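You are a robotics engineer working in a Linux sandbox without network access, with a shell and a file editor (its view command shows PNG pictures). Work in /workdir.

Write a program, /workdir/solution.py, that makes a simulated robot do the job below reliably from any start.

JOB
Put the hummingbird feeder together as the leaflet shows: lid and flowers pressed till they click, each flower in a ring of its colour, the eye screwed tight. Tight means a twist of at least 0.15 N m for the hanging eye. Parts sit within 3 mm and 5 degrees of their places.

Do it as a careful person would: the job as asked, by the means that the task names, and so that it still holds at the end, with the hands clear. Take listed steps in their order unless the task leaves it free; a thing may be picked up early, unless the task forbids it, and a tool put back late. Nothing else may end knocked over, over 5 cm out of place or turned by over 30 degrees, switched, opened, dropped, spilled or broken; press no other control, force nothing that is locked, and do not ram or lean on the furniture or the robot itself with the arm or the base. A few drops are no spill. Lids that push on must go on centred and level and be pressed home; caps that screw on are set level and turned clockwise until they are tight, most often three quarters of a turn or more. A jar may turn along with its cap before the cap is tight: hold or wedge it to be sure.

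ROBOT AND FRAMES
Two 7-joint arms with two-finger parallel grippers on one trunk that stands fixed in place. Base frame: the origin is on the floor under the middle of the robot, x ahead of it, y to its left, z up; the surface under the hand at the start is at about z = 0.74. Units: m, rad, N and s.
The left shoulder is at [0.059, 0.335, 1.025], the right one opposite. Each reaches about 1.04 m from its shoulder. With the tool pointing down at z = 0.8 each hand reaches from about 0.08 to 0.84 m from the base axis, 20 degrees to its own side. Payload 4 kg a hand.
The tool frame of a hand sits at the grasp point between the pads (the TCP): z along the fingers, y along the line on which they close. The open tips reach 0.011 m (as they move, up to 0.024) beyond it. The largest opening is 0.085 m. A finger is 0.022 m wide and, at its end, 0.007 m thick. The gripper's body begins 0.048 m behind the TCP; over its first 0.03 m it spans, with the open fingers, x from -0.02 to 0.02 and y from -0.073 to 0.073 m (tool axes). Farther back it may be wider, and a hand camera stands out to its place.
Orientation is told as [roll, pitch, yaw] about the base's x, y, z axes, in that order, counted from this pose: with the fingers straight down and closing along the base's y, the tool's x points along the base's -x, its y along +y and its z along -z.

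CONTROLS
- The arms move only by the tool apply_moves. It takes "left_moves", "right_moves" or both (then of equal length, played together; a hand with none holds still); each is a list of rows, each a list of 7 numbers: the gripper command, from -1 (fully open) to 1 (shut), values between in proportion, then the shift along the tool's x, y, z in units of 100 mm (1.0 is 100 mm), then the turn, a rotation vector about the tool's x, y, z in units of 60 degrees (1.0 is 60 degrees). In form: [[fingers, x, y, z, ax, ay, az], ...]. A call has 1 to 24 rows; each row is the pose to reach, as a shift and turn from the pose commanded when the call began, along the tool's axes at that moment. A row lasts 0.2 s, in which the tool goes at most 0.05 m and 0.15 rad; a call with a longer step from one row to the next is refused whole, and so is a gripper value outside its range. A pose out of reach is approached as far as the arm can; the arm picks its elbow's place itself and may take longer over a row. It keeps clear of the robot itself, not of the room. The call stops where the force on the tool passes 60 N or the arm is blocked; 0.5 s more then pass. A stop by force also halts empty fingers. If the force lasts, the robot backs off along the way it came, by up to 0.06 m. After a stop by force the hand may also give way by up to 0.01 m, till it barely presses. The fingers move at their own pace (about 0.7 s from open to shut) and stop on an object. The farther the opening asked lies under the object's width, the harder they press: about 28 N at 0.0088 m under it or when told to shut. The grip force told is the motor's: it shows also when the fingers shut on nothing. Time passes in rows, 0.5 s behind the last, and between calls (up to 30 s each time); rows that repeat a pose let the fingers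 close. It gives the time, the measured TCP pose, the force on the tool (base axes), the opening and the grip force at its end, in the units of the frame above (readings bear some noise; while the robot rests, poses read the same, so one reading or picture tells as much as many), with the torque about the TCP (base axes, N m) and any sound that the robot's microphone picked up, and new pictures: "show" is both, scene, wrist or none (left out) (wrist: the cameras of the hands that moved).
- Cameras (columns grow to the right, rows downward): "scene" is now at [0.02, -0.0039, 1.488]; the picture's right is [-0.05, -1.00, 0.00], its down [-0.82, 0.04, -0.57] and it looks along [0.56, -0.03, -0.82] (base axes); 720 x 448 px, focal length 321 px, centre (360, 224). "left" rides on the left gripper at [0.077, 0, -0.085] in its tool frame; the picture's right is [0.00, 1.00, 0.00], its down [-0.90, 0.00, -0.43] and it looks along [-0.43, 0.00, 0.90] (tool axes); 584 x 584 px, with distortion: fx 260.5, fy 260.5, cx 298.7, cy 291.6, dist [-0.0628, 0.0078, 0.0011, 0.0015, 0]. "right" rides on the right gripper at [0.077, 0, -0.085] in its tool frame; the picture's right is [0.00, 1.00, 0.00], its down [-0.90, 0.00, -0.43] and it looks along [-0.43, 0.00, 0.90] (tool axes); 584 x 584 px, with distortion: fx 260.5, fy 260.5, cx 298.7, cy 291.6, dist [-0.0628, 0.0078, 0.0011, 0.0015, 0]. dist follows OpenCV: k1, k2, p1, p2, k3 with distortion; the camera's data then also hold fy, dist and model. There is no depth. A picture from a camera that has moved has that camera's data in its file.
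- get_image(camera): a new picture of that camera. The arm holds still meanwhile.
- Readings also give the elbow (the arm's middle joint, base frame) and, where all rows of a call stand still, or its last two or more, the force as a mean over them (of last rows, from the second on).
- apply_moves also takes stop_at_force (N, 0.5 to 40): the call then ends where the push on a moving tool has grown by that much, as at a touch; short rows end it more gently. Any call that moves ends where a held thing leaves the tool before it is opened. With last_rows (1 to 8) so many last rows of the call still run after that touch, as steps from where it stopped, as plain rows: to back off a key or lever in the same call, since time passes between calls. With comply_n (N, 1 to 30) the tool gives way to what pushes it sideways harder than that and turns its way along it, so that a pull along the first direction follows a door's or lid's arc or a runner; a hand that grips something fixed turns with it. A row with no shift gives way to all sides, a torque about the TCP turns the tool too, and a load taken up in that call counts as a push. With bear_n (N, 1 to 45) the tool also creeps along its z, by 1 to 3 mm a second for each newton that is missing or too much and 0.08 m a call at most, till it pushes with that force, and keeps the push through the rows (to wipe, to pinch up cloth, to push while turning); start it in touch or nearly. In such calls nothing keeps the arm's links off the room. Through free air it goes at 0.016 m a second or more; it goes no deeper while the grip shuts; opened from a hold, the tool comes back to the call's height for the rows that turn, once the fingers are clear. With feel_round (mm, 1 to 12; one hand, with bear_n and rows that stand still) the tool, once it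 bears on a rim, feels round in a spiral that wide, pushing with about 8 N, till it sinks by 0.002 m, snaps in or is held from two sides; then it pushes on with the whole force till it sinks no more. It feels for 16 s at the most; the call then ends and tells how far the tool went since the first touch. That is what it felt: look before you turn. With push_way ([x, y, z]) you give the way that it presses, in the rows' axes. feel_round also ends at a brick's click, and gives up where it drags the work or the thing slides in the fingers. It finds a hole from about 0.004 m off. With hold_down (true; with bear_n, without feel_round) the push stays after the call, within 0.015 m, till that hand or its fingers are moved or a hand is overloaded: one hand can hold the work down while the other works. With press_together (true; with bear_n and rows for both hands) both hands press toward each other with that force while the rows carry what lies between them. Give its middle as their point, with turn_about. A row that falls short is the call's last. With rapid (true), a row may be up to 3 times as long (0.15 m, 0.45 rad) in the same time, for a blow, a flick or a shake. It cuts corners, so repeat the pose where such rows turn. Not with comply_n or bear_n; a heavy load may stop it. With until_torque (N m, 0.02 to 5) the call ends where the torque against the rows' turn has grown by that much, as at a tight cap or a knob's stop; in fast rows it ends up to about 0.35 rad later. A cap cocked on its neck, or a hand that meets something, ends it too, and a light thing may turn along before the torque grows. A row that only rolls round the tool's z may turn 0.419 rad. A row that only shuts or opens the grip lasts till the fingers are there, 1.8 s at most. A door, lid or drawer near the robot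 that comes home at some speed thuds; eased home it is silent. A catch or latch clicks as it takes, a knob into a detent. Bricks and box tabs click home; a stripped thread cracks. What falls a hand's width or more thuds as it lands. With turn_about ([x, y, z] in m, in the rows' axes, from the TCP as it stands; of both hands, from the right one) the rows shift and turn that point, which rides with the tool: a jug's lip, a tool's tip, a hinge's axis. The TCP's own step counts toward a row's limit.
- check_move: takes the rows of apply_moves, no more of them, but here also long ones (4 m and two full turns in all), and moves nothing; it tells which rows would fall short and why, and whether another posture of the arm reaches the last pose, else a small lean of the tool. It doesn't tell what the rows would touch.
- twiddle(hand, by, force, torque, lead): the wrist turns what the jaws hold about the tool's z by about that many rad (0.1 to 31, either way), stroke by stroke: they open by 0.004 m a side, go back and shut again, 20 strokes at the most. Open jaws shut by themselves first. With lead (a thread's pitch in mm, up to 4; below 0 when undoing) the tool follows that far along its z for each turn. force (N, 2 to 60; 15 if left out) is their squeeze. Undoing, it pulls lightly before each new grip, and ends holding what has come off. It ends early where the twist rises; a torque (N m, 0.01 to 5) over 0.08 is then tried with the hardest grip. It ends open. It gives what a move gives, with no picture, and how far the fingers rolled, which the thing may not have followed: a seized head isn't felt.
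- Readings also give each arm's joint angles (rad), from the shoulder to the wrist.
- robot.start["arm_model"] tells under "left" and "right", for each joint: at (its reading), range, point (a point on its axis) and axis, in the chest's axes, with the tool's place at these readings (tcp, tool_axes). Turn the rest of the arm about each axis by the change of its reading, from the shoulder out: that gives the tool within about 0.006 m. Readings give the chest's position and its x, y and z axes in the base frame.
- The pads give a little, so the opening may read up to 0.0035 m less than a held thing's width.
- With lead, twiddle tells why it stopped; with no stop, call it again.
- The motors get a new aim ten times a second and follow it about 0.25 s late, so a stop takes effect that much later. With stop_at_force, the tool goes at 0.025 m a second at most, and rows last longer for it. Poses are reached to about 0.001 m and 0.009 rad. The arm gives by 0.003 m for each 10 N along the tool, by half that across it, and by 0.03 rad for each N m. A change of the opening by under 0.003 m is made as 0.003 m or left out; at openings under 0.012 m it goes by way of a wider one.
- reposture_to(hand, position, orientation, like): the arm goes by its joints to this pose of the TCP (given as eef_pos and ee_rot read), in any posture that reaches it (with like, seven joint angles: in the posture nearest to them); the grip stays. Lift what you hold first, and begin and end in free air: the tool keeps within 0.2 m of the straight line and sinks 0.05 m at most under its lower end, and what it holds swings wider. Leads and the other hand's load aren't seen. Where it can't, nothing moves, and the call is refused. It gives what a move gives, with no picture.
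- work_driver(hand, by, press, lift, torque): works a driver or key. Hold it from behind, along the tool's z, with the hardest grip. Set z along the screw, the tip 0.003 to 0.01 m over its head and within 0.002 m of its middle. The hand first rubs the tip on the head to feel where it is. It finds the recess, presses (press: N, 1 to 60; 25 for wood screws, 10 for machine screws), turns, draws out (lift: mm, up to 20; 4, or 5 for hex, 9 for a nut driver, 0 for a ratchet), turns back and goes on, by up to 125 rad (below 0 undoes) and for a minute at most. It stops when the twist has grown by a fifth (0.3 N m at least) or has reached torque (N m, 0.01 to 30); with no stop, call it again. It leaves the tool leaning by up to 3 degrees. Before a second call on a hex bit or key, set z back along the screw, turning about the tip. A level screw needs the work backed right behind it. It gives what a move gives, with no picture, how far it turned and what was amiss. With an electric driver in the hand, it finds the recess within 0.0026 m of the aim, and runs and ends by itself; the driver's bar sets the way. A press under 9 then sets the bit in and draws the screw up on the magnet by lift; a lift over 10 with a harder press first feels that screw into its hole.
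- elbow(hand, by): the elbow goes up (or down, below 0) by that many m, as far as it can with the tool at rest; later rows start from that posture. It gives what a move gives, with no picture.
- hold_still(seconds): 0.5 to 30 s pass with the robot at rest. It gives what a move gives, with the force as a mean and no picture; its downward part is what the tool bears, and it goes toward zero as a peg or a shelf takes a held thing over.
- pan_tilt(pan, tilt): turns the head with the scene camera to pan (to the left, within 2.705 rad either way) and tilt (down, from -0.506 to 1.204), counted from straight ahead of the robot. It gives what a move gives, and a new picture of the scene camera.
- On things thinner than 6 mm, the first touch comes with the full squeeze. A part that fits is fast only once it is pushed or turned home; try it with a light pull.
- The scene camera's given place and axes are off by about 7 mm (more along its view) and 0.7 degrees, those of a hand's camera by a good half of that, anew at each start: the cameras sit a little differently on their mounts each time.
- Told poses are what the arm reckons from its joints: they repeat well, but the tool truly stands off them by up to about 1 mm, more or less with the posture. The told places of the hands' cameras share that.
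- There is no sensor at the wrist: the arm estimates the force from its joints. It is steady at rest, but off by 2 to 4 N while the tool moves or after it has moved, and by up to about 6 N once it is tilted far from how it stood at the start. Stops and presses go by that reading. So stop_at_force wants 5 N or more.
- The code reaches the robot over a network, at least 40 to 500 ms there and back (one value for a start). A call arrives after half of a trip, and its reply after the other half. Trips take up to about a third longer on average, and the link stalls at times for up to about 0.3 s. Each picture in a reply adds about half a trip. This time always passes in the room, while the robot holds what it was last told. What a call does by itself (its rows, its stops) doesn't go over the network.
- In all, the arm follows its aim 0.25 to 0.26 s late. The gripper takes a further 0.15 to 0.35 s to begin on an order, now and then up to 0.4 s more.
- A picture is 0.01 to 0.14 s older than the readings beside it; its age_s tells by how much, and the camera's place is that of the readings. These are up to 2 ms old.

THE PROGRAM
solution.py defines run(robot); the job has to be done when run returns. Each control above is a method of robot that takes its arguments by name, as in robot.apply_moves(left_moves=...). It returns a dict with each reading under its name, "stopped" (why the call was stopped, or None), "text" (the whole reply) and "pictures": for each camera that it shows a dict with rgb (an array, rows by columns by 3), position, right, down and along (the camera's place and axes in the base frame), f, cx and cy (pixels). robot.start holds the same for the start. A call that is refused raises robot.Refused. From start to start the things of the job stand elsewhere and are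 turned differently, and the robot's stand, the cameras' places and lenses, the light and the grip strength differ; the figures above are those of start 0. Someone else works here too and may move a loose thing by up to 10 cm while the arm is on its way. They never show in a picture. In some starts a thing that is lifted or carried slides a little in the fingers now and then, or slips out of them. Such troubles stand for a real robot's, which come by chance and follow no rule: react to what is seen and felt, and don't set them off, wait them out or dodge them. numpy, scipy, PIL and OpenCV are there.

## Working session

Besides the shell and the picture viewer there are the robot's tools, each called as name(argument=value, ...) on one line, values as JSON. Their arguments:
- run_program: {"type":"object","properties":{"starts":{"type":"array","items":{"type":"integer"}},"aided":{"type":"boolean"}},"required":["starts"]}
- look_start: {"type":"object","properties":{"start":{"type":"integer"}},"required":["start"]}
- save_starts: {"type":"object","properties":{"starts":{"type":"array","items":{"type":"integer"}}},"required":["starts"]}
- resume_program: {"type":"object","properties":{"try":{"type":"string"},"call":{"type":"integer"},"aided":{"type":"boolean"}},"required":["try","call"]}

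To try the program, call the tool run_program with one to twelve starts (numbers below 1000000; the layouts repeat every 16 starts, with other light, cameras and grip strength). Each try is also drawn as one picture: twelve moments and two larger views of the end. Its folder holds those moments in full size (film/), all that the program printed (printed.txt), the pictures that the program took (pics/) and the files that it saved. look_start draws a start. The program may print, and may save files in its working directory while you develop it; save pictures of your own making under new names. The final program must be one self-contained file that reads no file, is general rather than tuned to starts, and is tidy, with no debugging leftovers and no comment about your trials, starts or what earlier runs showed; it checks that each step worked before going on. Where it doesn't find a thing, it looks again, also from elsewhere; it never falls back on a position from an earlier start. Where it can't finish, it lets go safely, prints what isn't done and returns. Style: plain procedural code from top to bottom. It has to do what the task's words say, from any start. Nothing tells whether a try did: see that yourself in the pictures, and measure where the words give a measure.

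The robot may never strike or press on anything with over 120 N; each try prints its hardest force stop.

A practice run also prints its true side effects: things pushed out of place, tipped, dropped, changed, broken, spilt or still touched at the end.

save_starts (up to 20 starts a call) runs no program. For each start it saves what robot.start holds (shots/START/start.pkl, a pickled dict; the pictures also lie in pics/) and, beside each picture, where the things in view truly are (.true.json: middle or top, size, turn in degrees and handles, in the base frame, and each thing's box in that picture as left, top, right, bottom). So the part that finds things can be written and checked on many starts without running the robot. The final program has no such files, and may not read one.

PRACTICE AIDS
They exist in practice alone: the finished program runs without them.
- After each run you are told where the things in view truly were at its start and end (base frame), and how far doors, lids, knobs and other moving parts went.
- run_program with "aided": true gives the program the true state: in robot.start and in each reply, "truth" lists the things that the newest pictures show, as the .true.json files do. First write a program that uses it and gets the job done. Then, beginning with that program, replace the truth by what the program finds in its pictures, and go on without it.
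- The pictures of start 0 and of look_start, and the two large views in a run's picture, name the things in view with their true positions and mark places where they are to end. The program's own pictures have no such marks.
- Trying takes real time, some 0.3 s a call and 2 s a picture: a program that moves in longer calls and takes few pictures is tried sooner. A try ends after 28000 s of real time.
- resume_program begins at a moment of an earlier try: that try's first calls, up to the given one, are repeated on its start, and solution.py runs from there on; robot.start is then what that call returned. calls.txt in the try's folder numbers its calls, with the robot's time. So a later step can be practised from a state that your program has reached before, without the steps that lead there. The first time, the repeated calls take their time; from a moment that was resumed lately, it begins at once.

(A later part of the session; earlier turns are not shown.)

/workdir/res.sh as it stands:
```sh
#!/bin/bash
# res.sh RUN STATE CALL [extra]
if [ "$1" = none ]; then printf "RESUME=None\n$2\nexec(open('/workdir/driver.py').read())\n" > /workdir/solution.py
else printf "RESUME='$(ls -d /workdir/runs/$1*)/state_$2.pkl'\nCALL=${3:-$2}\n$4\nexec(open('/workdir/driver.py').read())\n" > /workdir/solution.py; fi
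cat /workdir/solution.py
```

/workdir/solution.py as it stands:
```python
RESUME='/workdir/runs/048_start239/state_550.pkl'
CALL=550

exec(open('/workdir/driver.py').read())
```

```bash
cd /workdir && cat src/80_steps.py
```

```text
# ---------------------------------------------------------------- the eye

def hold_feeder(hand):
    """Presses the feeder onto the table. The fingers come in from the side, onto the heads of two flowers."""
    tops, opening, ways = ports_of(bot.feeder, 0.0235), PORT_CIRCLE - 0.007, []
    for between, turn in product((tops + np.roll(tops, 1, axis=0)) / 2, (0, -0.2, 0.2)):
        tool = tips_on(between, bearing_of(between - bot.feeder[:3, 3]) + turn, -0.9, opening)
        above = shifted(tool, 0.018 * UP)
        ways.append((8 * abs(turn), [above @ frame([0, 0, -0.13]), above, tool]))
    set_opening(hand, opening)
    _, above, tool = travel_easiest(hand, ways, alone=False)
    go(hand, above, tolerance=0.001)
    if abs(descend(hand, tool, beyond=0.008)) > 0.005:
        raise Trouble("the fingers didn't land on the flowers")
    rest(hand, 8, bear_n=30, hold_down=True, push_way=(-tool[2, :3]).tolist())


def release_feeder(hand):
    bot.aim[hand] = pose_of(hand)
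    if pose_of(hand)[2, 3] < ROD_TOP:
        move(hand, shifted(pose_of(hand), 0.03 * UP), step=0.01)
        move(hand, pose_of(hand) @ frame([0, 0, -0.13]))
    park(hand)


def roll(hand, angle, step, lead=THREAD_PITCH, **options):
    """Turns the tool about its own axis, clockwise from above, following the thread.
    Returns whether a rising twist stopped it."""
    turns = np.linspace(0, angle, int(abs(angle) / step) + 2)[1:]
    stopped = play(hand, [(lead * turn / (2 * np.pi) * UP, turn * UP) for turn in turns], **options)
    bot.aim[hand] = pose_of(hand)
    return "torque" in str(stopped)


def half_turn(hand, idle):
    """Turns the eye on by half a turn at most: briskly while it runs free, and in small steps where a twist is felt.
    Returns whether it is tight. That goes by the mean of several readings, since each one is noisy, less what the
    arm reads while the eye runs free."""
    start, twists, felt = pose_of(hand), [], False
    for _ in range(60):
        left = np.pi / 2 - wrapped(bearing_of((inv(start) @ pose_of(hand))[:3, 0]) - np.pi / 2)
        if left < 0.04:
            break
        if felt:
            roll(hand, 0.05, 0.1)
            twists.append(twist_of(hand) - idle)
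            if len(twists) >= 5 and np.mean(twists[-5:]) > TIGHT:
                return True
            felt = len(twists) < 5 or np.mean(twists[-5:]) > TIGHT / 4
        else:
            felt, twists = roll(hand, left, 0.2, until_torque=TIGHT), []
    return False


def resists_pull(hand):
    """Whether what the fingers hold stays down under a light pull."""
    before = pose_of(hand)[2, 3]
    play(hand, [(-PULL * UP, np.zeros(3))] * 2)
    risen = pose_of(hand)[2, 3] - before
    play(hand, [(PULL * UP, np.zeros(3))])
    return risen < PULL / 2


def screw_down(hand):
    """Turns the eye until it is tight, taking a new grip after each half turn. Returns False, without having let go,
    if the thread doesn't catch in the first."""
    start, idle = pose_of(hand), [0.0]
    for stroke in range(1, 21):
        if half_turn(hand, np.median(idle)):
            return True
        idle.append(twist_of(hand))
        if stroke == 1 and not resists_pull(hand):
            return False
        bot.held[hand] = None
        set_opening(hand, 0.045)
        roll(hand, -np.pi, 0.4, lead=0)
        go(hand, shifted(start, -min(stroke, 12) * THREAD_PITCH / 2 * UP), tolerance=0.0006)
        set_opening(hand, 0)
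        if not 0.002 < width_of(hand) < 0.012:
            raise Trouble("the eye is no longer between the fingers")
    raise Trouble("the eye turns without getting tight")


def screw_on(hand, tool):
    """Screws on the eye that touches the rod. Where the thread doesn't catch, the eye feels for the rod afresh,
    also a little to each side. The feeder may creep under the other hand, and is followed."""
    holder = pose_of(OTHER[hand])
    if pose_of(hand)[2, 3] > tool[2, 3] + 0.0005:
        descend(hand, feel_for_hole(hand, tool), beyond=0.008)
    asides = [0, 0.003, -0.003]
    while not screw_down(hand):
        if not asides:
            raise Trouble("the eye doesn't catch the thread")
        go(hand, shifted(pose_of(hand), 0.01 * UP))
        roll(hand, -np.pi, 0.4, lead=0)
        aim = shifted(tool, (pose_of(OTHER[hand]) - holder)[:3, 3] * [1, 1, 0] + asides.pop(0) * tool[:3, 0])
        go(hand, shifted(aim, 0.012 * UP), tolerance=0.0004)
        descend(hand, aim, beyond=0.008)
        descend(hand, feel_for_hole(hand, aim), beyond=0.008)


def fit_eye(pose):
    """Sets the eye on the rod, unless it stands there in that pose already, and screws it tight."""
    if pose is None:
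        hand = fetch(find_free("eye"))
        tool = aim_at_seat(hand)
        if not -0.006 < lower(hand, tool) < 0.014:
            raise Trouble("the eye doesn't meet the rod")
    else:
        thing = loose("eye", pose)
        grip = easiest_grip(thing, top_grips(thing, {(hand, 0): 0 for hand in HANDS}), stays=True)
        take_hold(thing, grip)
        hand, tool = grip.hand, pose_of(grip.hand)
    try:
        hold_feeder(OTHER[hand])
        screw_on(hand, tool)
        bot.held[hand] = None
    finally:
        if pose is not None or not bot.held[hand]:
            let_go(hand)
        release_feeder(OTHER[hand])
    rise(hand)
    pose = find_on_feeder("eye", bot.feeder)
    if pose is None or pose[2, 3] > TABLE + PARTS["eye"].seat - 0.0025:
        raise Trouble("the eye doesn't show screwed down on the rod")
    if abs(bot.askew) > MOST_ASKEW:
        raise Trouble("the perch has turned")
    bot.fitted.append(("eye", inv(bot.feeder) @ pose))


# ---------------------------------------------------------------- the steps

def get_ready():
    """Checks the hands' cameras on the lid: one while it lies on the table, the other once it is on the dish."""
    if not bot.calibrated:
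        if not known("lid"):
            survey(wide=True)
        if not known("lid"):
            raise Trouble("no lid is to be seen")
        lid = known("lid")[0].pose
        calibrate(nearer_hand(lid[:3, 3]), lid)
        bot.area = work_area()
    elif bot.fitted and len(bot.calibrated) == 1:
        calibrate(OTHER[bot.calibrated[0]], bot.feeder)


def settle(kind, pose, home=False):
    """Makes sure that a part which shows on the feeder sits right, and counts it as fitted if so."""
    if not home and not press_home(kind, pose):
        return False
    bot.fitted.append((kind, inv(bot.feeder) @ pose))
    if kind == "perch":
        bot.askew = wrapped(bearing_of(bot.fitted[-1][1][:3, 0]) - SIXTH / 2, THIRD)
    forget(*[thing for thing in bot.things if thing.kind not in to_do()])
    return True


def lid_covers_dish():
    """Whether the lid is fitted, or shows in the place of the dish."""
    there = [thing.kind for thing in bot.things if apart(thing.pose, bot.feeder) < 0.04]
    return bool(bot.fitted) or "lid" in there and "dish" not in there


def fit(kind):
    """Fits the next part. After a mishap it may be on the feeder already, so that is looked at first."""
    upset = not bot.surveyed
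    if upset:
        survey()
    get_ready()
    pose = find_on_feeder(kind, bot.last_place) if upset and lid_covers_dish() else None
    straighten_perch()
    if kind == "eye":
        return fit_eye(pose)
    if pose is not None and settle(kind, pose):
        return
    if kind == "lid" and pose is None:
        dish = find_free("dish")
        bot.feeder = shifted(dish.pose, PARTS["lid"].seat * UP)
        forget(dish)
    if kind in FLOWERS and pose is not None:
        bot.things.append(loose(kind, pose))
    seat, home = put_in_seat(fetch(find_free(kind) if pose is None or kind in FLOWERS else loose(kind, pose)))
    pose = find_on_feeder(kind, seat)
    if pose is None or not settle(kind, pose, home and apart(pose, seat) < 0.015):
        raise Trouble(f"the {kind} doesn't sit right")


def recover():
    """Gets both hands empty and into free air after something went wrong."""
    bot.surveyed = False
    bot.aim = {hand: pose_of(hand) for hand in HANDS}
    for hand in HANDS:
        rise(hand)
    for hand in HANDS:
        if bot.held[hand]:
            put_down(hand)


def withdraw():
    """Ends with empty hands that are clear of the work. A part that found no better spot is set down where it is."""
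    for hand in HANDS:
        if bot.held[hand]:
            descend(hand, shifted(pose_of(hand), (TABLE - pose_of(hand)[2, 3]) * UP), 6)
            let_go(hand)
        park(hand)


def assemble():
    """Goes through the leaflet's steps, and tries a step again after a mishap."""
    mishaps = Counter()
    while to_do() and mishaps[len(bot.fitted)] < TRIES:
        kind = to_do()[0]
        if not any(bot.held.values()) and tried(fit, kind):
            print(f"The {kind} is in place.")
        else:
            mishaps[len(bot.fitted)] += 1
            tried(recover)
    for _ in range(3):
        if tried(withdraw):
            break
    print("Not done: " + ", ".join(to_do()) + "." if to_do() else "The feeder is complete.")


def run(robot):
    vars(bot).update(robot=robot, reply=robot.start, sounds="", held=dict.fromkeys(HANDS),
                     opening=dict.fromkeys(HANDS, FULL_OPENING), mount=dict.fromkeys(HANDS, np.eye(4)), calibrated=[],
                     surveyed=False, things=[], area=None, touched=[], missed=[], last_place=np.eye(4),
                     sides=cycle(np.radians([0, 180, 90, 270])),
                     feeder=np.eye(4), fitted=[], ports={}, askew=0.0)
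    bot.aim = {hand: pose_of(hand) for hand in HANDS}
    assemble()
```

```bash
cd /workdir && cut -c1-250 runs/049_start239/log.txt; cat driver.py | head -150
```

```text
== #550 t=1287 eye
     match eye 0.896 tilt 108 z 0.7400
  examine True eye at [ 0.7   -0.146  0.75 ] tilt 108 turn -70
  pick right b19 l17  0.026
  again eye at [ 0.701 -0.146  0.75 ] tilt 108 turn -70
  width 0.0258
  held eye at [0.357 0.116 0.894] tilt 0 turn 178 moved [ 0. -0.  0.]
  aim left b-1 l0 lid at [0.434 0.114 0.778] tilt 0 turn -1
    #601 1395.6 apply l p [0.4333, 0.1132, 0.9041] F [-0.3, 0.7, -0.6] w 0.0057 39.8 {'stop_at_force': 7} stopped in row 4 (left hand): FORCE 
  lower above -0.5
    #606 1410.4 apply r p [0.4338, 0.0595, 0.8112] F [-5.0, 0.9, 0.6] w 0.0429 0.0 {'stop_at_force': 7} stopped in row 6 (right hand): FORCE 
  pull True [0.1, 0.1]
    #680 1603.8 apply l p [0.4341, 0.1176, 0.8965] F [1.8, 3.5, -1.0] w 0.0061 39.4 {'until_torque': 0.35} stopped in row 4 (left hand): the torque grew by the amount asked 
  strokes 13 |-0.12 |-0.13 |0.00 |0.01 |-0.02 |-0.10 |-0.01 |-0.04 |-0.02 |-0.05 |-0.06 |0.05 STOP -0.20 0.14 0.33 0.33 0.36 0.36 0.31 w 0.0061
  askew 0.9
  on feeder eye at [0.436 0.117 0.871] tilt 0 turn 127 111111
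The eye is in place.
The feeder is complete.
cpu 6.93644971 clock 1658.5 calls 704
# development driver: runs the program with logging and comparisons against the truth
import copy,traceback,os
exec(open('/workdir/dev.py').read())
exec(source())
_run=run
TRIES=globals().get('DEV_TRIES',TRIES)
G=globals()
def _truth(kind,near=None):
    for e in P.log[::-1][:3]:
        T=[t for t in e['truth'] or [] if NAMES.get(t['name'])==kind]
        if T: return min(T,key=lambda t:norm(np.array(t['centre'])-near)) if near is not None else T[0]
def _cmp(kind,pose):
    c=apply(pose,np.array([0,0,(np.vstack(SHAPES[kind])[:,2].max())/2]))
    t=_truth(kind,c); s=f"{kind} at {c.round(3)} tilt {np.degrees(tilt_of(pose)):.0f} turn {np.degrees(bearing_of(pose[:3,0])):.0f}"
    if t: s+=f" | err {((c-t['centre'])*1000).round(1)} true tilt {t['tilt']} yaw {t['yaw']}"
    return s
def _d(tool): return 'b%d l%d'%(np.degrees(bearing_of(tool[:3,0])),np.degrees(np.arcsin(tool[2,0])))
def _wrap(name,after=None,before=None,tag=None):
    f=G[name]
    def g(*a,**k):
        old=P.tag
        if tag: P.tag=tag(*a,**k)
        if before: before(*a,**k)
        try: r=f(*a,**k)
        finally: P.tag=old
        if after:
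            try: after(r,*a,**k)
            except Trouble: raise
            except Exception: traceback.print_exc()
        return r
    G[name]=g
class Done(BaseException): pass
def _state(kind):
    st={k:v for k,v in vars(bot).items() if k not in('robot','reply','sides')}
    pickle.dump(st,open(f'state_{P.n}.pkl','wb')); print(f"== #{P.n} t={bot.reply['clock']:.0f} {kind}")
    if len(bot.fitted)>=G.get('UNTIL',99): raise Done
def _examined(r,thing): print('  examine',r,_cmp(thing.kind,thing.pose))
def _ms(r,views,kind,place): print(f'     match {kind} {r[1]:.3f} tilt {np.degrees(tilt_of(r[0])):.0f} z {points_of(kind,r[0])[:,2].min():.4f}')
def _hold(r,hand,view):
    h=bot.held[hand]; print('  held',_cmp(h.kind,pose_of(hand)@h.pose),'moved',((pose_of(hand)@h.pose-pose_of(hand)@G['_h0'])[:3,3]*1000).round(1))
def _drop(where):
    # DROPS: list of (kind, where[, dx, dy, dz]); the fingers open there once, as if the part had slipped
    def f(r,hand,*a,**k):
        for d in G.get('DROPS',[]):
            if bot.held[hand] and d[0]==bot.held[hand].kind and d[1].replace('edge','rise').replace('rod','aim').replace('near','aim').replace('over','aim')==where:
                G['DROPS'].remove(d)
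                if d[1]=='near':  # (kind,'near',radius,bearing offset,height of the foot over the table)
                    p=pose_of(hand)@bot.held[hand].pose; b=bearing_of((p-bot.feeder)[:3,3])+d[3]
                    s=np.append((bot.feeder[:3,3]+d[2]*heading(b))[:2],TABLE+d[4])-p[:3,3]
                    move(hand,shifted(pose_of(hand),s*[1,1,0])); descend(hand,shifted(pose_of(hand),s*[0,0,1]),6)
                elif d[1]=='over':  # from the carrying height, at that radius
                    p=pose_of(hand)@bot.held[hand].pose; b=bearing_of((p-bot.feeder)[:3,3])+d[3]
                    move(hand,shifted(pose_of(hand),(bot.feeder[:3,3]+d[2]*heading(b)-p[:3,3])*[1,1,0]))
                elif d[1]=='rod':  # on the way down the rod, at that share of the way from its top
                    part=PARTS[d[0]]; top=ROD_TOP-TABLE-part.seat
                    go(hand,shifted(r,(top+.02)*UP)); go(hand,shifted(r,(top+.007)*UP),tolerance=.0003); descend(hand,shifted(r,top*(1-d[2])*UP))
                elif d[1]=='edge':  # set down at that place, as if someone had moved it there
                    held=bot.held[hand]; area,bot.area=bot.area,(d[2]+.02,d[3]+.035,-1)
                    ways=[way_to(None,resting(held.kind,np.array([d[2],d[3],TABLE]),held.tilt,t)@inv(held.pose)) for t in ALL_ROUND]
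                    way=travel_easiest(hand,[(strain(hand,w,.04),w) for w in ways]); bot.area=area
                    descend(hand,shifted(way[1],d[4]*UP),6)
                elif len(d)>2: go(hand,nudged(pose_of(hand),np.array((list(d[2:])+[0]*6)[:6],float)))
                print('  DROP',d,pose_of(hand)[:3,3]); h,bot.held[hand]=bot.held[hand],None
                set_opening(hand,h.width+0.006); rest(hand,3); bot.held[hand]=h; set_opening(hand,0); rest(hand,3)
                return
    return f
def _instrument():
    _wrap('fit',before=_state)
    _wrap('survey',tag=lambda **k:'survey',after=lambda r,**k:print('  survey',k or '',[(t.kind[:6],*t.pose[:2,3].round(2).tolist()) for t in bot.things]))
    _wrap('calibrate',tag=lambda *a:'calibrate',after=lambda r,h,l:print('  mount',h,(bot.mount[h][:3,3]*1000).round(1),(rotvec_of(bot.mount[h])*1000).round(1)))
    _wrap('examine',tag=lambda t:'examine '+t.kind,after=_examined)
    _wrap('match_small',after=_ms)
    _wrap('look_again',tag=lambda h,t:'again '+t.kind,after=lambda r,h,t:print('  again',_cmp(t.kind,t.pose)))
    _wrap('take_hold',before=lambda t,g:print('  pick',g.hand,_d(t.pose@g.pose),'ROUGH'*g.rough,'%.3f'%g.width),after=lambda r,t,g:print('  width',width_of(g.hand)))
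    _wrap('aim_at_seat',tag=lambda h:'aim '+bot.held[h].kind,after=lambda r,h:print('  aim',h,_d(r),_cmp('lid',bot.feeder) if bot.fitted else _cmp('dish',shifted(bot.feeder,-.026*UP))))
    _wrap('measure_hold',before=lambda h,v:G.update(_h0=bot.held[h].pose),after=_hold)
    _wrap('lower',after=lambda r,*a:print(f'  lower above {r*1000:.1f}'))
    _wrap('find_on_feeder',tag=lambda k,n:'confirm '+k,after=lambda r,k,n:print('  on feeder',r is not None and _cmp(k,r),''.join(str(int(bot.ports.get(p,2))) for p in range(6))))
    _wrap('press_home',tag=lambda *a:'press',after=lambda r,*a:print('  press',r))
    _wrap('shift_feeder',tag=lambda *a:'shift',before=lambda b:print('  SHIFT',round(np.degrees(b))))
    _wrap('follow_perch',after=lambda r,v:print('  askew %.1f'%np.degrees(bot.askew)))
    _wrap('pinch_and_move',before=lambda p,w,*a:print('  PINCH',p,w))
    _wrap('pass_on',tag=lambda *a:'pass')
    _wrap('resists_pull',before=lambda h:G.update(_z0=P.n),after=lambda r,h:print('  pull',r,[round(1000*(t[3][h+'_eef_pos'][2]-P.trace[-3][3][h+'_eef_pos'][2]),1) for t in P.trace[-2:]]))
    _wrap('carry_to',after=lambda r,h,t:r or print('     CARRY FAILED',h,straight_way(h,t) is not None,pose_of(h)[:3,3],t[:3,3],_d(pose_of(h)),_d(t),bot.reply[h+'_joint angles']))
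    _wrap('roll',after=lambda r,h,a,*x,**k:a>0 and G.setdefault('_tw',[]).append(('STOP ' if r else '' if a<.06 else '|')+'%.2f'%bot.reply[h+'_ft_torque'][2]))
    _wrap('half_turn',after=lambda r,h,i:(G.setdefault('_st',[]).append(' '.join(G.pop('_tw'))),r and print('  strokes',len(G['_st']),' '.join(G.pop('_st')),'w',width_of(h))))
    _wrap('rise',after=_drop('rise')); _wrap('aim_at_seat',after=_drop('aim')); _wrap('lower',after=_drop('lower')); _wrap('carry_to',after=_drop('carry'))
    if 'HOOK' in G: HOOK()
def _final():
    for e in P.log[::-1][:1]:
        T={}
        for t in e['truth'] or []:
            if t['name'] in NAMES: T.setdefault(NAMES[t['name']],[]).append(t)
        if 'lid' in T:
            l=T['lid'][0]; print('FINAL',[(k[:3],round(1000*norm(np.subtract(t['centre'],l['centre'])[:2])),round(1000*t['centre'][2]),t['tilt'],*([round(wrapped(t['yaw']-l['yaw'],120))] if k=='perch' else [])) for k in T for t in T[k]])
def run(robot):
    global P
    import sys
    out=sys.stdout; sys.stdout=open('log.txt','w',buffering=1)
    if 'SETUP' in G: SETUP(np.random.default_rng(int(abs(robot.start['left_eef_pos'][0]*1e4+robot.start['right_eef_pos'][1]*1e7+robot.start['pictures']['scene']['f']*1e3))+G.get('SEED',0)))
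    P=Proxy(robot,globals().get('VERBOSE',1)); P.n=globals().get('CALL',0)
    P.extra=lambda h:dict(mount=bot.mount.get(h),held=copy.deepcopy(bot.held.get(h)),feeder=bot.feeder)
    _instrument()
    try:
        if RESUME:
            vars(bot).update(askew=0.,last_place=np.eye(4),sides=cycle(np.radians([0, 180, 90, 270])))
            vars(bot).update(pickle.load(open(RESUME,'rb')),robot=P,reply=robot.start)
            if 'left_eef_pos' not in robot.start: bot.reply=P.hold_still(seconds=0.5)
            if 'LAST' in G: bot.last_place=frame(LAST)
            G.get('MAIN',assemble)()
        else: _run(P)
    except Done: pass
    finally:
        _final(); print('cpu',time.process_time(),'clock',P.last['clock'],'calls',P.n); P.save()
        sys.stdout=out; L=open('log.txt').read().split('\n')
        print(sum('Trouble' in l for l in L),'troubles;',*[l for l in L if 'complete' in l or 'Not done' in l])
```

```bash
cd /workdir && cat src/10_head.py src/30_arms.py
```

```text
"""Puts the hummingbird feeder together as its leaflet shows.

Order: lid, yellow flowers, white flowers, perch ring, spacer tube, ant moat, hanging eye.
Poses are 4x4 matrices in the base frame. A part's own frame has its origin in the middle
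of its foot and its z along the axis that stands upright in the finished feeder.
"""
from collections import Counter
from itertools import cycle, product
from types import SimpleNamespace

import cv2
import numpy as np
from numpy.linalg import inv, norm
from scipy.optimize import least_squares, minimize
from scipy.spatial.transform import Rotation

HANDS = ("left", "right")
SIDE = {"left": 1.0, "right": -1.0}
OTHER = {"left": "right", "right": "left"}
UP = np.array([0.0, 0.0, 1.0])
TOOL_DOWN = np.diag([-1.0, 1.0, -1.0])
THIRD, SIXTH = 2 * np.pi / 3, np.pi / 3
ALL_ROUND = np.radians(np.arange(0, 360, 15))
# How far a measurement may move a pose: along x, y and z, and about them.
ANY_SHIFT, ANY_POSE = np.array([0.02, 0.02, 0.02, 0, 0, 0]), np.array([0.02, 0.02, 0.02, 0.05, 0.05, 0.3])

# The robot.
UPPER_ARM, FOREARM, WRIST_TO_TCP = 0.4208, 0.3143, 0.3095
JOINT_LIMITS = np.array([3.05, 2.19, 3.05, 2.53, 3.05, 2.04, 3.05])
REACH = 0.715
LOWEST_ELBOW = 1.2  # well above anything that stands beside the table
FULL_OPENING = 0.085
GAPE, RELEASE = 0.018, 0.011  # how much wider than a part the fingers open to take it, and to let it go
CAMERA_IN_TOOL = np.array([0.077, 0.0, -0.085])
FULL_LEAN = 0.68  # at this lean the hand's camera looks straight down on what the fingers hold
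CARRY_Z = 0.92  # a held part is clear of the rod and of everything on the table
TRAVEL_Z = 1.0  # so is a hand that swings by its joints
LOOKING_Z = 1.04  # the camera's height for a close look, with the hand clear of everything

# The feeder.
TABLE = 0.74
NEAREST, FARTHEST = 0.2, 0.78  # large parts lie between the table's edge and the leaflets
LID_TOP = TABLE + 0.037
ROD_TOP = TABLE + 0.12
PORT_CIRCLE = 0.05
ROOM = 0.045  # how far the feeder is moved away from a part that it hems in
MOST_ASKEW = np.radians(3.5)
THREAD_PITCH = 0.00115
PULL = 0.0035  # the arm gives by this much under a light pull
TIGHT = 0.35  # the twist that ends the screwing: well over the 0.15 N m asked, since it is only estimated
# Round edges that can be measured from above: their height on the part, and the radii between which they lie.
RING, DOT, DISH_RIM = (0.011, 0.0085, 0.012), (0.0215, 0.0005, 0.0035), (0.032, 0.069, 0.075)
# The large parts as seen from above: their tone, the heights at which it may be, and the radii between which it lies.
LARGE = {"dish": SimpleNamespace(tone="white", heights=[0.028], inner=0.03, outer=0.072),
         "lid": SimpleNamespace(tone="red", heights=[0.011], inner=0.03, outer=0.075),
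         "perch": SimpleNamespace(tone="dark", heights=[0.004, 0.022, 0.042], inner=0.092, outer=0.099)}

# For each part: its tone and a round edge on top; the width that the fingers take, the height of their lowest
# corner and the ways they may face; the height of its seat over the table and how far above that it meets the rod
# or its hole; the force that clicks it home; and the tilts at which it can rest. A part that rests at a tilt with
# a grip given, as (height on its axis, width), is picked up there and passed to the other hand.
FLOWER = dict(mark=DOT, width=0.025, corner=0.0145, bearings=ALL_ROUND, seat=0.0245, entry=0.012, click=18,
              rests={0: None, 53: None, 90: (-0.0025, 0.008), 180: (0.0025, 0.008)})
PARTS = {kind: SimpleNamespace(**facts) for kind, facts in {
    "lid": dict(tone="red", mark=(0.024, 0.0035, 0.0155), width=0.028, corner=0.013, bearings=ALL_ROUND,
                seat=0.026, entry=0.094, click=20, rests={0: None}),
    "yellow flower": dict(FLOWER, tone="deep yellow"),
    "white flower": dict(FLOWER, tone="white"),
    "perch": dict(tone="dark", mark=(0.014, 0.014, 0.0205), width=0.038, corner=0.002,
                  bearings=SIXTH + THIRD * np.arange(3), seat=0.0365, entry=0.0135, click=0, rests={0: None}),
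    "spacer": dict(tone="black", mark=(0.035, 0.0035, 0.0105), width=0.018, corner=0.016, bearings=ALL_ROUND,
                   seat=0.05, entry=0.07, click=0, rests={0: None, 90: (0.0, 0.018)}),
    "moat": dict(tone="red", mark=(0.024, 0.025, 0.0295), width=0.056, corner=0.008, bearings=ALL_ROUND,
                 seat=0.085, entry=0.035, click=0, rests={0: None, 90: (-0.005, 0.056), 180: (0.005, 0.056)}),
    "eye": dict(tone="yellow", mark=None, width=0.006, corner=0.024, bearings=np.array([0, np.pi]),
                seat=0.116, entry=0.004, click=0, rests={0: None, 108: (0.006, 0.026)}),
}.items()}
BORE = 10  # square mm of dark in a yellow disc that mark it as a thumb nut
STEPS = ["lid"] + 3 * ["yellow flower"] + 3 * ["white flower"] + ["perch", "spacer", "moat", "eye"]
TRIES = 8
FLOWERS = ("yellow flower", "white flower")

bot = SimpleNamespace()


class Trouble(Exception):
    """A step went wrong in a way that another attempt may put right."""


def tried(action, *arguments):
    """Does the action, and tells what went wrong if something did. Returns whether it worked."""
    try:
        action(*arguments)
    except (Trouble, bot.robot.Refused) as trouble:
        print(f"Trouble: {trouble}.")
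        return False
    return True


# ---------------------------------------------------------------- arms

def shoulder(hand):
    return np.array([0.059, 0.335 * SIDE[hand], 1.025])


def outward(hand, point):
    return bearing_of(point - shoulder(hand))


def shoulder_to_wrist(hand, pose):
    return apply(pose, [0, 0, -WRIST_TO_TCP]) - shoulder(hand)


def nearer_hand(point):
    return "left" if point[1] > -0.02 else "right"


def zyz_angles(rotations):
    return np.stack([np.arctan2(rotations[:, 1, 2], rotations[:, 0, 2]),
                     np.arccos(np.clip(rotations[:, 2, 2], -1, 1)),
                     np.arctan2(rotations[:, 2, 1], -rotations[:, 2, 0])], axis=1)


def postures(hand, pose):
    """Joint angles that reach the pose, for several swings of the elbow, with a cost for each: infinite where the
    pose is out of reach. The wrist always bends the same way, since it can't be flipped over with a load."""
    swings = np.radians([5, 15, 25, 35, 45, 55])
    line = shoulder_to_wrist(hand, pose)
    span = norm(line)
    if not 0.27 < span < REACH:
        return np.zeros((len(swings), 7)), np.full(len(swings), np.inf)
    along = line / span
    across = np.cross(UP, along) / norm(along[:2])
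    to_elbow = (UPPER_ARM ** 2 - FOREARM ** 2 + span ** 2) / (2 * span)
    bulge = np.outer(np.cos(swings), np.cross(along, across)) + np.outer(np.sin(swings), SIDE[hand] * across)
    elbows = to_elbow * along + np.sqrt(UPPER_ARM ** 2 - to_elbow ** 2) * bulge
    upper, fore, hinge = elbows / UPPER_ARM, (line - elbows) / FOREARM, np.cross(bulge, along)
    at_shoulder = zyz_angles(np.stack([np.cross(hinge, upper), hinge, upper], axis=2))
    at_elbow = np.arccos(np.sum(upper * fore, axis=1))
    at_wrist = zyz_angles(np.stack([np.cross(hinge, fore), hinge, fore], axis=1) @ pose[:3, :3] * [-1, -1, 1])
    side = SIDE[hand]
    joints = np.column_stack([at_shoulder, at_elbow, at_wrist]) * [-side, 1, side, 1, side, 1, side]
    spare = (JOINT_LIMITS - np.abs(joints)).min(axis=1)
    off_trunk = norm((shoulder(hand) + np.linspace(elbows, line, 4))[..., :2], axis=2).min(axis=0)
    cost = (np.maximum(0.7 - spare, 0) * 4 + np.maximum(0.6 - joints[:, 5], 0) * 3 + np.abs(swings - 0.4) * 0.5
            + max(span - 0.66, 0) * 15 + np.maximum(0.28 - off_trunk, 0) * 25 + max(-0.45 - side * line[1], 0) * 15)
    return joints, np.where((spare > 0.15) & (off_trunk > 0.18), cost, np.inf)


def lifted(hand, pose):
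    """The pose at travelling height, drawn in or pushed out as far as the arm needs there."""
    pose = shifted(pose, max(TRAVEL_Z - pose[2, 3], 0) * UP)
    line = shoulder_to_wrist(hand, pose)
    level = np.sqrt(np.clip(line @ line, 0.32 ** 2, 0.68 ** 2) - line[2] ** 2)
    return shifted(pose, (level - norm(line[:2])) * heading(bearing_of(line)))


def best_posture(hand, poses):
    """The cost of passing through the poses in one posture, and that posture's joint angles at the first."""
    joints, costs = zip(*(postures(hand, pose) for pose in poses))
    total = np.mean(costs, axis=0) + 0.3 * np.ptp(joints, axis=0).max(axis=1) ** 2
    return total.min(), joints[0][total.argmin()]


def effort(hand, *poses):
    """The cost of coming down from travelling height through the poses; infinite if the arm can't."""
    return best_posture(hand, [lifted(hand, poses[0]), *poses])[0]


def pose_of(hand):
    pose = frame(bot.reply[hand + "_eef_pos"])
    pose[:3, :3] = Rotation.from_euler("xyz", bot.reply[hand + "_ee_rot"]).as_matrix() @ TOOL_DOWN
    return pose


def width_of(hand):
    return bot.reply[hand + "_gripper_width"]


def twist_of(hand):
    return bot.reply[hand + "_ft_torque"][2]


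def call(control, **arguments):
    """Works a control of the robot, and notices when a held part is lost."""
    bot.reply = getattr(bot.robot, control)(**arguments)
    bot.sounds += str(bot.reply.get("heard", ""))
    if bot.reply["stopped"]:
        bot.aim = {hand: pose_of(hand) for hand in HANDS}
    for hand, held in bot.held.items():
        if held and width_of(hand) < held.width / 2:
            bot.last_place = pose_of(hand)
            let_go(hand)  # the fingers may have shut on the rod instead
            raise Trouble(f"the {held.kind} slipped out of the {hand} hand")
    return bot.reply


def play(hand, steps, **options):
    """Plays rows given as (shift, rotation vector) in the tool's axes. Returns why they stopped, if they did."""
    fingers = 1 - 2 * bot.opening[hand] / FULL_OPENING
    rows = [[float(v) for v in (fingers, *(shift * 10), *(turn / np.radians(60)))] for shift, turn in steps]
    return call("apply_moves", **{hand + "_moves": rows}, **options)["stopped"]


def rest(hand, rows=1, **options):
    return play(hand, [(np.zeros(3), np.zeros(3))] * rows, **options)


def move(hand, target, step=0.04, swing=0.14, **options):
    """Moves the tool in a straight line. Returns why it stopped early, if it did."""
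    while True:
        way = inv(bot.aim[hand]) @ target
        shift, turn = way[:3, 3], rotvec_of(way)
        count = int(max(norm(shift) / step, norm(turn) / swing)) + 1
        shares = np.minimum(np.arange(1, min(count + 1, 24) + 1) / count, 1)
        stopped = play(hand, [(shift * share, turn * share) for share in shares], **options)
        aim = bot.aim[hand] @ frame(shift * shares[-1], turn * shares[-1])
        gap = inv(aim) @ pose_of(hand)
        # Rows count from the commanded pose, which isn't told: it is tracked, and drawn toward the measured one.
        astray = stopped or norm(gap[:3, 3]) > 0.003 or norm(rotvec_of(gap)) > 0.03
        bot.aim[hand] = pose_of(hand) if astray else aim @ frame(gap[:3, 3] / 4, rotvec_of(gap) / 4)
        if stopped or shares[-1] == 1:
            return stopped


def off_by(hand, target):
    gap = inv(target) @ pose_of(hand)
    return max(norm(gap[:3, 3]), 0.05 * norm(rotvec_of(gap)))


def go(hand, target, tolerance=0.004, **options):
    """Moves through free air, and makes sure that the tool has arrived."""
    for _ in range(3):
        if move(hand, target, **options):
            raise Trouble(f"the {hand} hand was stopped: {bot.reply['stopped']}")
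        if off_by(hand, target) < tolerance:
            return
    if off_by(hand, target) > 0.004:
        raise Trouble(f"the {hand} hand fell short")


def set_opening(hand, opening):
    if bot.opening[hand] != min(opening, FULL_OPENING):
        bot.opening[hand] = min(opening, FULL_OPENING)
        rest(hand, 2)


def let_go(hand):
    bot.held[hand] = None
    set_opening(hand, width_of(hand) + RELEASE)


def rise(hand):
    here = pose_of(hand)
    if here[2, 3] < CARRY_Z - 0.015:
        move(hand, shifted(here, (CARRY_Z - here[2, 3]) * UP))


def straight_way(hand, target):
    """Poses on a straight line to the target that the arm can follow, turning either way round; None if it can't."""
    here = pose_of(hand)
    short = wrapped(2 * np.arctan2(*Rotation.from_matrix((target @ inv(here))[:3, :3]).as_quat()[2:]))
    tipping = rotvec_of(inv(frame(rotvec=short * UP) @ here) @ target)
    for turn in (short, short - np.copysign(2 * np.pi, short)):
        change = np.append((target - here)[:3, 3], turn * UP)
        way = [nudged(here, share * change) @ frame(rotvec=share * tipping) for share in np.arange(1, 19) / 18]
        joints, costs = zip(*(postures(hand, pose) for pose in way))
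        now = np.broadcast_to(bot.reply[hand + "_joint angles"], joints[0].shape)
        smooth = np.abs(np.diff([now, *joints], axis=0)).max(axis=(0, 2)) < 1
        if np.any(smooth & np.isfinite(np.sum(costs, axis=0))):
            return way[2::3] if norm(tipping) > 0.7 else way[5::6] if abs(turn) > 1.2 else way[-1:]
    return None


def carry_to(hand, target):
    """Carries a load along a straight line, on which it stays upright and low. The elbow tends to sink as the wrist
    turns, and is raised again. Returns whether the tool has arrived."""
    for pose in straight_way(hand, target) or []:
        if move(hand, pose) or off_by(hand, pose) > 0.01:
            break
        if bot.reply[hand + "_elbow"][2] < LOWEST_ELBOW:
            call("elbow", hand=hand, by=LOWEST_ELBOW + 0.1 - bot.reply[hand + "_elbow"][2])
    return off_by(hand, target) < 0.01


def swing_to(hand, poses):
    """Brings the arm over the first of the poses, in a posture that suits them all. Returns whether it found a way."""
    via = lifted(hand, poses[0])
    cost, joints = best_posture(hand, [via, *poses])
    if not np.isfinite(cost):
        return False
    if pose_of(hand)[2, 3] < TRAVEL_Z - 0.01:
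        move(hand, lifted(hand, pose_of(hand)))
    orientation = Rotation.from_matrix(via[:3, :3] @ TOOL_DOWN).as_euler("xyz")
    try:
        call("reposture_to", hand=hand, position=via[:3, 3].tolist(), orientation=orientation.tolist(),
             like=joints.tolist())
    except bot.robot.Refused:
        return False
    bot.aim[hand] = pose_of(hand)
    return not bot.reply["stopped"]


def park(hand):
    """Takes an empty hand out of the way of the other."""
    place = tool_pose([0.27, 0.48 * SIDE[hand], 1.08], 0.35 * SIDE[hand], 0)
    if off_by(hand, place) > 0.02:
        rise(hand)
        swing_to(hand, [place])
        go(hand, place)


def travel_easiest(hand, ways, alone=True):
    """Of several ways, each an extra cost and a list of poses, takes the easiest that the arm finds, as far as its
    first pose, which lies above the things on the table. Returns that way's poses."""
    if alone:
        park(OTHER[hand])
    rise(hand)
    costs = [extra + effort(hand, *poses) for extra, poses in ways]
    ways = [ways[index][1] for index in np.argsort(costs)[:4] if np.isfinite(costs[index])]
    at_ease = [tool_pose([0.42, 0.2 * SIDE[hand], TRAVEL_Z], 0, 0)]
    for poses in ways + [at_ease] + ways:
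        if bot.held[hand] and carry_to(hand, poses[0]) or swing_to(hand, poses):
            go(hand, poses[0])
            if poses is not at_ease:
                return poses
    raise Trouble(f"the {hand} arm finds no way there")


def travel(hand, *poses, alone=True):
    travel_easiest(hand, [(0, poses)], alone)
```

```bash
cd /workdir && cat src/70_handling.py
```

```text
# ---------------------------------------------------------------- handling

def descend(hand, tool, force=7, beyond=0.0):
    """Goes down gently to the pose, or so far beyond it, and stops at a touch. Returns how far above the pose the
    tool then is. A brush from the side also stops the tool, so it goes on for as long as it gets any farther."""
    while True:
        before = pose_of(hand)[2, 3]
        stopped = move(hand, shifted(tool, -beyond * UP), step=0.005, stop_at_force=force)
        above = pose_of(hand)[2, 3] - tool[2, 3]
        if not stopped or above < 0.002 or before - pose_of(hand)[2, 3] < 0.001:
            return above


def shut_on(hand, kind, grip):
    """Shuts the fingers on a part, and checks that they have it."""
    set_opening(hand, 0)
    if not (0.4 * grip.width if grip.rough else grip.width - 0.005) < width_of(hand) < grip.width + 0.003:
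        set_opening(hand, grip.width + GAPE)
        raise Trouble(f"the {hand} hand didn't get the {kind}")
    bot.held[hand] = SimpleNamespace(kind=kind, pose=inv(grip.pose), width=width_of(hand), tilt=grip.tilt)


def look_again(hand, thing):
    """A last look at a part from just above, since it may have been moved."""
    views, leeway = [look(hand)], np.array([0.003, 0.003, 0, 0, 0, 0])
    if thing.kind not in FLOWERS and PARTS[thing.kind].mark and tilt_of(thing.pose) < 0.5:
        pose = measure_round(views, thing.kind, thing.pose, 3 * leeway)
    else:
        evidence = evidence_of(views, thing.kind, middle_of(thing.kind, thing.pose), 0.0005)
        pose, score = refined(evidence, thing.kind, thing.pose, leeway)
        pose = pose if score > 0.6 else None
    if pose is None or apart(pose, thing.pose) > 0.006:
        raise Trouble(f"the {thing.kind} is no longer where it was")
    thing.pose = pose


def take_hold(thing, grip):
    hand, opening = grip.hand, grip.width + GAPE
    bot.missed.append(thing.pose)
    travel(hand, *way_to(None, thing.pose @ grip.pose))
    set_opening(hand, opening)
    gently = dict(step=0.005, stop_at_force=8) if trespass(thing.pose @ grip.pose, opening) > 0 else {}
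    go(hand, shifted(thing.pose @ grip.pose, 0.06 * UP), **gently)
    if not grip.rough:
        look_again(hand, thing)
    tool = thing.pose @ grip.pose
    go(hand, shifted(tool, 0.04 * UP), tolerance=0.0006, **gently)
    above = descend(hand, tool)
    if above > (0.011 if grip.rough else 0.003):
        bot.touched.append(apply(pose_of(hand), box_points(hand_boxes(opening)[[0, 3]], 2).reshape(-1, 3)))
        raise Trouble(f"the {hand} hand met something beside the {thing.kind}")
    grip.pose = inv(thing.pose) @ shifted(tool, above * UP)
    shut_on(hand, thing.kind, grip)
    bot.missed.pop()
    forget(thing)


def pass_on(giver, offer, grip):
    """The other hand takes the part over in the air."""
    taker, held = OTHER[giver], bot.held[giver]
    offering, taking = offer @ inv(held.pose), offer @ grip
    travel(giver, drawn_back(offering), offering)
    travel(taker, drawn_back(taking), taking, alone=False)
    set_opening(taker, PARTS[held.kind].width + GAPE + 0.004)
    go(giver, offering, tolerance=0.0007)
    try:
        go(taker, shifted(taking, 0.035 * offer[:3, 2]), tolerance=0.0007)
        go(taker, taking, step=0.005, stop_at_force=8)
        shut_on(taker, held.kind, grip_option(0, taker, grip, PARTS[held.kind].width))
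        let_go(giver)
    finally:
        empty = giver if bot.held[taker] else taker
        move(empty, drawn_back(pose_of(empty)))
        park(empty)


def fetch(thing):
    """Takes a part by its upper end, and returns the hand that has it. One that lies on its side or on its head is
    picked up by its foot and passed on. One that lies awkwardly is only moved, to be taken from its new place."""
    part, onward = PARTS[thing.kind], seat_costs(thing.kind)
    by_foot = part.rests[min(part.rests, key=lambda rest: abs(np.radians(rest) - tilt_of(thing.pose)))]
    options = foot_grips(thing, *by_foot, onward) if by_foot else top_grips(thing, onward)
    if thing.kind not in LARGE:
        options += rough_grips(thing, min(onward.values()) + 15 - 10 * misses_at(thing) - 25 * lies_on_feeder(thing))
    grip = easiest_grip(thing, options)
    take_hold(thing, grip)
    go(grip.hand, shifted(pose_of(grip.hand), 0.03 * UP), step=0.01)
    rise(grip.hand)
    if grip.rough:
        raise Trouble(f"the {thing.kind} lay awkwardly")
    if not by_foot:
        return grip.hand
    pass_on(grip.hand, *plan_pass(grip.hand, onward))
    if thing.kind == "moat" and grip.tilt < 2:
        raise Trouble("the moat lay on its side, so it isn't known which way up it is")
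    return OTHER[grip.hand]


def measure_hold(hand, view):
    """Corrects where the held part sits in the fingers, and for the perch also how it is turned."""
    held, tool = bot.held[hand], pose_of(hand)
    pose, mark = tool @ held.pose, PARTS[held.kind].mark
    if mark:
        expected = apply(pose, mark[0] * UP)
        centre, clarity = round_centre(unmasked(view), expected, *mark[1:], 0.007)
        if clarity > 0.45:
            pose = shifted(pose, centre - expected)
    if held.kind == "perch":
        turn, clarity = spokes(unmasked(view), pose)
        if clarity > 0.3:
            pose = pose @ frame(rotvec=wrapped(turn, THIRD) * UP)
    held.pose = inv(tool) @ pose
    if held.kind in FLOWERS and flower_shown([unmasked(view)], pose) != held.kind:
        raise Trouble(f"what the {hand} hand holds isn't a {held.kind}")


def nearest_seat(kind, pose):
    return min(seats_of(kind), key=lambda seat: apart(seat, pose) + 0.01 * norm(rotvec_of(inv(seat) @ pose)))


def follow_feeder(view):
    """Brings the feeder's pose up to date from a picture that may show only a part of it."""
    if bot.fitted:
        bot.ports.update({port: True for port, full in measure_feeder(view).items() if full})
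    else:
        lid = shifted(measure_dish(view), PARTS["lid"].seat * UP)
        bot.feeder = lid if apart(lid, bot.feeder) > 0.005 else bot.feeder


def ways_past_feeder(hand, way, farther):
    """Ways that first take the hand's camera to where it sees the feeder past the held part, each with an extra
    cost for what stays hidden."""
    view, outline = look(hand), apply(bot.feeder, np.vstack([r * heading(ALL_ROUND) for r in (0.04, 0.055, 0.07)]))
    least = (0.23 if bot.held[hand].kind == "lid" else 0.11) - 0.25 * (FULL_LEAN - np.arcsin(way[0][2, 0]))
    for turn, extra in product(np.arange(-1.5, 1.6, 0.5), (0, 0.05, 0.1)):
        aside = (max(least, 0) + farther + extra) * heading(turn)
        pose = camera_over(bot.feeder[:3, 3], apply(way[0], CAMERA_IN_TOOL)[2], way[0], *aside[:2])
        seen = sample(view.image, project(view, apply(pose_of(hand) @ inv(pose), outline + RING[0] * UP))[None])
        yield abs(turn) + 40 * extra + 15 * (1 - seen[..., 3].mean()), [pose] + way


def aim_at_seat(hand):
    """Carries the held part to the feeder, and measures both from there. Returns the tool's pose for the seat."""
    held = bot.held[hand]
    for farther in (0, 0.01, 0.04, 0.07):
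        cost, seat = best_seat(hand, held.kind, inv(held.pose))
        if not np.isfinite(cost):
            raise Trouble(f"the {hand} hand can't reach a free seat for the {held.kind}")
        travel_easiest(hand, list(ways_past_feeder(hand, way_to(held.kind, seat @ inv(held.pose)), farther)))
        view = look(hand)
        measure_hold(hand, view)
        if tried(follow_feeder, view) and seats_of(held.kind) and apart(nearest_seat(held.kind, seat), seat) < 0.015:
            return nearest_seat(held.kind, seat) @ inv(held.pose)
    raise Trouble("the feeder can't be measured")


def lower(hand, tool):
    """Lowers the held part over the rod or into its port until it touches. Returns how far above its seat it is."""
    part = PARTS[bot.held[hand].kind]
    entry = shifted(tool, (part.entry + 0.007) * UP)
    go(hand, shifted(tool, (ROD_TOP + 0.02 - TABLE - part.seat) * UP))
    if descend(hand, entry) < 0.002:
        go(hand, entry, tolerance=0.0003)
    return descend(hand, tool, beyond=0.008)


def feel_for_hole(hand, tool):
    """Feels round until the held part slips on. Returns the tool's pose for the seat, as corrected by that."""
    rest(hand, 4, bear_n=8, feel_round=4, push_way=(-pose_of(hand)[2, :3]).tolist())
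    bot.aim[hand] = pose_of(hand)
    return shifted(tool, (pose_of(hand) - tool)[:3, 3] * [1, 1, 0])


def put_in_seat(hand):
    """Seats the held part, presses it home if it is to click, and lets go.
    Returns where it was left, and whether it is surely home."""
    kind = bot.held[hand].kind
    part = PARTS[kind]
    for _ in range(3):
        tool = aim_at_seat(hand)
        bot.sounds = ""
        above = lower(hand, tool)
        if -0.004 < above - part.entry < 0.01:
            tool = feel_for_hole(hand, tool)
            above = descend(hand, tool, beyond=0.008)
        if -0.006 < above < part.entry - 0.004:
            for force in (part.click, 1.6 * part.click):
                if part.click and "snap" not in bot.sounds:
                    above = descend(hand, shifted(tool, -0.006 * UP), force, beyond=0.008) - 0.006
            seat = tool @ bot.held[hand].pose
            let_go(hand)
            rise(hand)
            return seat, "snap" in bot.sounds if part.click else above < 0.0025
        rise(hand)
    raise Trouble(f"the {kind} doesn't go into its seat")


def press_home(kind, seat):
    """Presses on a part in its seat with the finger tips, astride the rod. Returns whether it ends at its height."""
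    part = PARTS[kind]
    opening, around = 0.0 if kind in FLOWERS else part.width - 0.007, obstacles()
    top = np.append(seat[:2, 3], TABLE + part.seat + np.vstack(SHAPES[kind])[:, 2].max())
    options = [(hand, way_to(None, tips_on(top, bearing, 0 if kind in FLOWERS else 0.35, opening)))
               for hand, bearing in product(bot.calibrated, ALL_ROUND)]
    hand, way = min(options, key=lambda option: strain(*option, opening, around))
    travel(hand, *way)
    set_opening(hand, opening)
    go(hand, shifted(way[1], (ROD_TOP + 0.01 - top[2]) * UP), tolerance=0.0005)
    above = descend(hand, way[1], beyond=0.008)
    if part.click and -0.006 < above < 0.01:
        above = descend(hand, shifted(way[1], -0.008 * UP), 1.6 * part.click, beyond=0.008) - 0.008
    rise(hand)
    return abs(above) < 0.003


def pinch_and_move(point, width, bearings, shifts):
    """Pinches a thin piece of the feeder, with the finger tips at the point or on what lies just under it.
    Then takes it through the shifts, each a motion in the base frame, and lets go."""
    opening, around = width + GAPE, obstacles()
    options = [(hand, way_to(None, tips_on(point, bearing, 0, width))) for hand, bearing in product(HANDS, bearings)]
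    hand, way = min(options, key=lambda option: strain(*option, opening, around))
    travel(hand, *way)
    set_opening(hand, opening)
    go(hand, shifted(way[1], 0.02 * UP), tolerance=0.0006)
    above = descend(hand, way[1], 5)
    if above > 0.003:
        raise Trouble(f"the {hand} hand met something on the feeder")
    tool = shifted(way[1], (max(above, 0) + 0.0005) * UP)
    go(hand, tool)
    set_opening(hand, 0)
    if abs(width_of(hand) - width) < 0.004:
        for shift in shifts:
            move(hand, shift @ tool, step=0.005, stop_at_force=10)
    let_go(hand)
    rise(hand)


def shift_feeder(bearing):
    """Takes the feeder by the tip of its rod, and sets it down a little farther along that bearing."""
    look_at_feeder()
    lift, step = 0.004 * UP, ROOM * heading(bearing)
    pinch_and_move(np.append(bot.feeder[:2, 3], ROD_TOP - 0.008), 0.007, ALL_ROUND,
                   [frame(lift), frame(lift + step), frame(step)])
    bot.feeder = shifted(bot.feeder, step)


def straighten_perch():
    """Turns the perch by a spoke until its spokes lie midway between the flowers."""
    for _ in range(3):
        if abs(bot.askew) > np.radians(2):
            bearings = bearing_of(bot.feeder[:3, 0]) + SIXTH / 2 + bot.askew + THIRD * np.arange(3)
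            spoke = min(bearings, key=lambda bearing: abs(wrapped(bearing - np.pi)))
            turns = np.linspace(0, -bot.askew, int(abs(bot.askew) / 0.1) + 2)[1:]
            pinch_and_move(np.append((bot.feeder[:3, 3] + 0.075 * heading(spoke))[:2], LID_TOP), 0.005,
                           (spoke, spoke + np.pi),
                           [bot.feeder @ frame(rotvec=turn * UP) @ inv(bot.feeder) for turn in turns])
            look_at_feeder()
    if abs(bot.askew) > MOST_ASKEW:
        raise Trouble("the perch can't be turned straight")


def find_free(kind):
    """A loose part of that kind with room round it. The feeder is moved away from one that it hems in. Where none
    is found, the feeder may hide it, and is moved a little to each side in turn, first away from its last place."""
    thing = find(kind)
    if thing is None:
        if bot.fitted:
            shift_feeder(bearing_of((bot.feeder - bot.last_place)[:3, 3]) + next(bot.sides))
        raise Trouble(f"no {kind} is to be seen")
    if is_hemmed_in(thing):
        shift_feeder(bearing_of(bot.feeder[:3, 3] - middle_of(kind, thing.pose)))
        raise Trouble(f"the {kind} lay too near the feeder")
    return thing


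def put_down(hand):
    """Sets the held part down on a free spot of the table, where both hands can reach it if there is room."""
    held, around = bot.held[hand], obstacles()
    radius = norm(np.vstack(SHAPES[held.kind]), axis=1).max()
    spots = [np.array([x, y, TABLE]) for x, y in product(np.arange(0.32, 0.61, 0.04), np.arange(-0.28, 0.4, 0.04))]
    spots.sort(key=lambda spot: 10 * max(radius + 0.04 - norm((around - spot)[:, :2], axis=1).min(), 0)
               + norm(spot[:2] - [0.45, 0]))
    for spot in spots:
        poses = [resting(held.kind, spot, held.tilt, turn) for turn in ALL_ROUND]
        ways = [way_to(None, pose @ inv(held.pose)) for pose in poses]
        costs = [strain(hand, way, width_of(hand) + RELEASE, around) for way in ways]
        if min(costs) < 15:
            way = travel_easiest(hand, list(zip(costs, ways)))
            descend(hand, way[1], 6, beyond=0.005)
            let_go(hand)
            return rise(hand)
    raise Trouble(f"there is no room to put the {held.kind} down")
```

```bash
cd /workdir && ./res.sh 048_start239 550 550 "def HOOK():\n    f=G['aim_at_seat']; G['aim_at_seat']=lambda h:shifted(f(h),np.array([0.0065,0,0])) if not G.setdefault('_once',[]) and not G['_once'].append(1) else f(h)"
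```

```text
RESUME='/workdir/runs/048_start239/state_550.pkl'
CALL=550
def HOOK():
    f=G['aim_at_seat']; G['aim_at_seat']=lambda h:shifted(f(h),np.array([0.0065,0,0])) if not G.setdefault('_once',[]) and not G['_once'].append(1) else f(h)
exec(open('/workdir/driver.py').read())
```

resume_program(try="048_start239", call=550)

```text
start 239: the program ran to its end; ended at 3911 s after 967 calls; force stops 0; side effects: none; picture: runs/050_start239/film.png
truly, at the start (base frame, m): feeder dish middle [0.431, 0.113, 0.8], turned -175.0 degrees; perch ring middle [0.513, -0.174, 0.746], turned 138.0 degrees; spacer tube middle [0.674, 0.087, 0.757], turned -165.0 degrees; ant moat middle [0.733, -0.069, 0.752], turned 84.0 degrees; red feeder lid middle [0.51, 0.353, 0.752], turned -171.0 degrees; yellow feeder flower middle [0.625, 0.21, 0.752], turned 136.0 degrees; white feeder flower middle [0.748, 0.079, 0.752], turned 63.0 degrees; yellow feeder flower middle [0.574, 0.089, 0.752], turned 61.0 degrees; white feeder flower middle [0.728, 0.131, 0.752], turned 72.0 degrees; yellow feeder flower middle [0.595, 0.023, 0.752], turned -1.0 degrees; white feeder flower middle [0.801, -0.037, 0.752], turned -81.0 degrees; hanging eye middle [0.699, -0.146, 0.749], turned -71.0 degrees; lamp crown middle [0.5, -0.425, 0.776], turned -90.0 degrees; thumb nut middle [0.6, -0.4, 0.747], turned -90.0 degrees; thumb nut middle [0.6, -0.47, 0.747], turned -90.0 degrees; sooty cracked globe middle [0.71, -0.46, 0.795], turned -90.0 degrees
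truly, at the end (base frame, m): feeder dish middle [0.401, 0.142, 0.8], turned -176.0 degrees; perch ring middle [0.4, 0.143, 0.782], turned 0.0 degrees; ant moat middle [0.401, 0.142, 0.837], turned -77.0 degrees; red feeder lid middle [0.401, 0.142, 0.778], turned 0.0 degrees; yellow feeder flower middle [0.376, 0.186, 0.777], turned 76.0 degrees; white feeder flower middle [0.425, 0.099, 0.777], turned 154.0 degrees; yellow feeder flower middle [0.375, 0.099, 0.777], turned -178.0 degrees; white feeder flower middle [0.426, 0.185, 0.777], turned -49.0 degrees; yellow feeder flower middle [0.451, 0.142, 0.777], turned -2.0 degrees; white feeder flower middle [0.351, 0.143, 0.777], turned -81.0 degrees; hanging eye middle [0.427, 0.144, 0.871], turned -171.0 degrees; lamp crown middle [0.5, -0.425, 0.776], turned -90.0 degrees; lamp tank middle [0.55, -0.62, 0.831], turned -90.0 degrees
8 troubles; Not done: eye.
```

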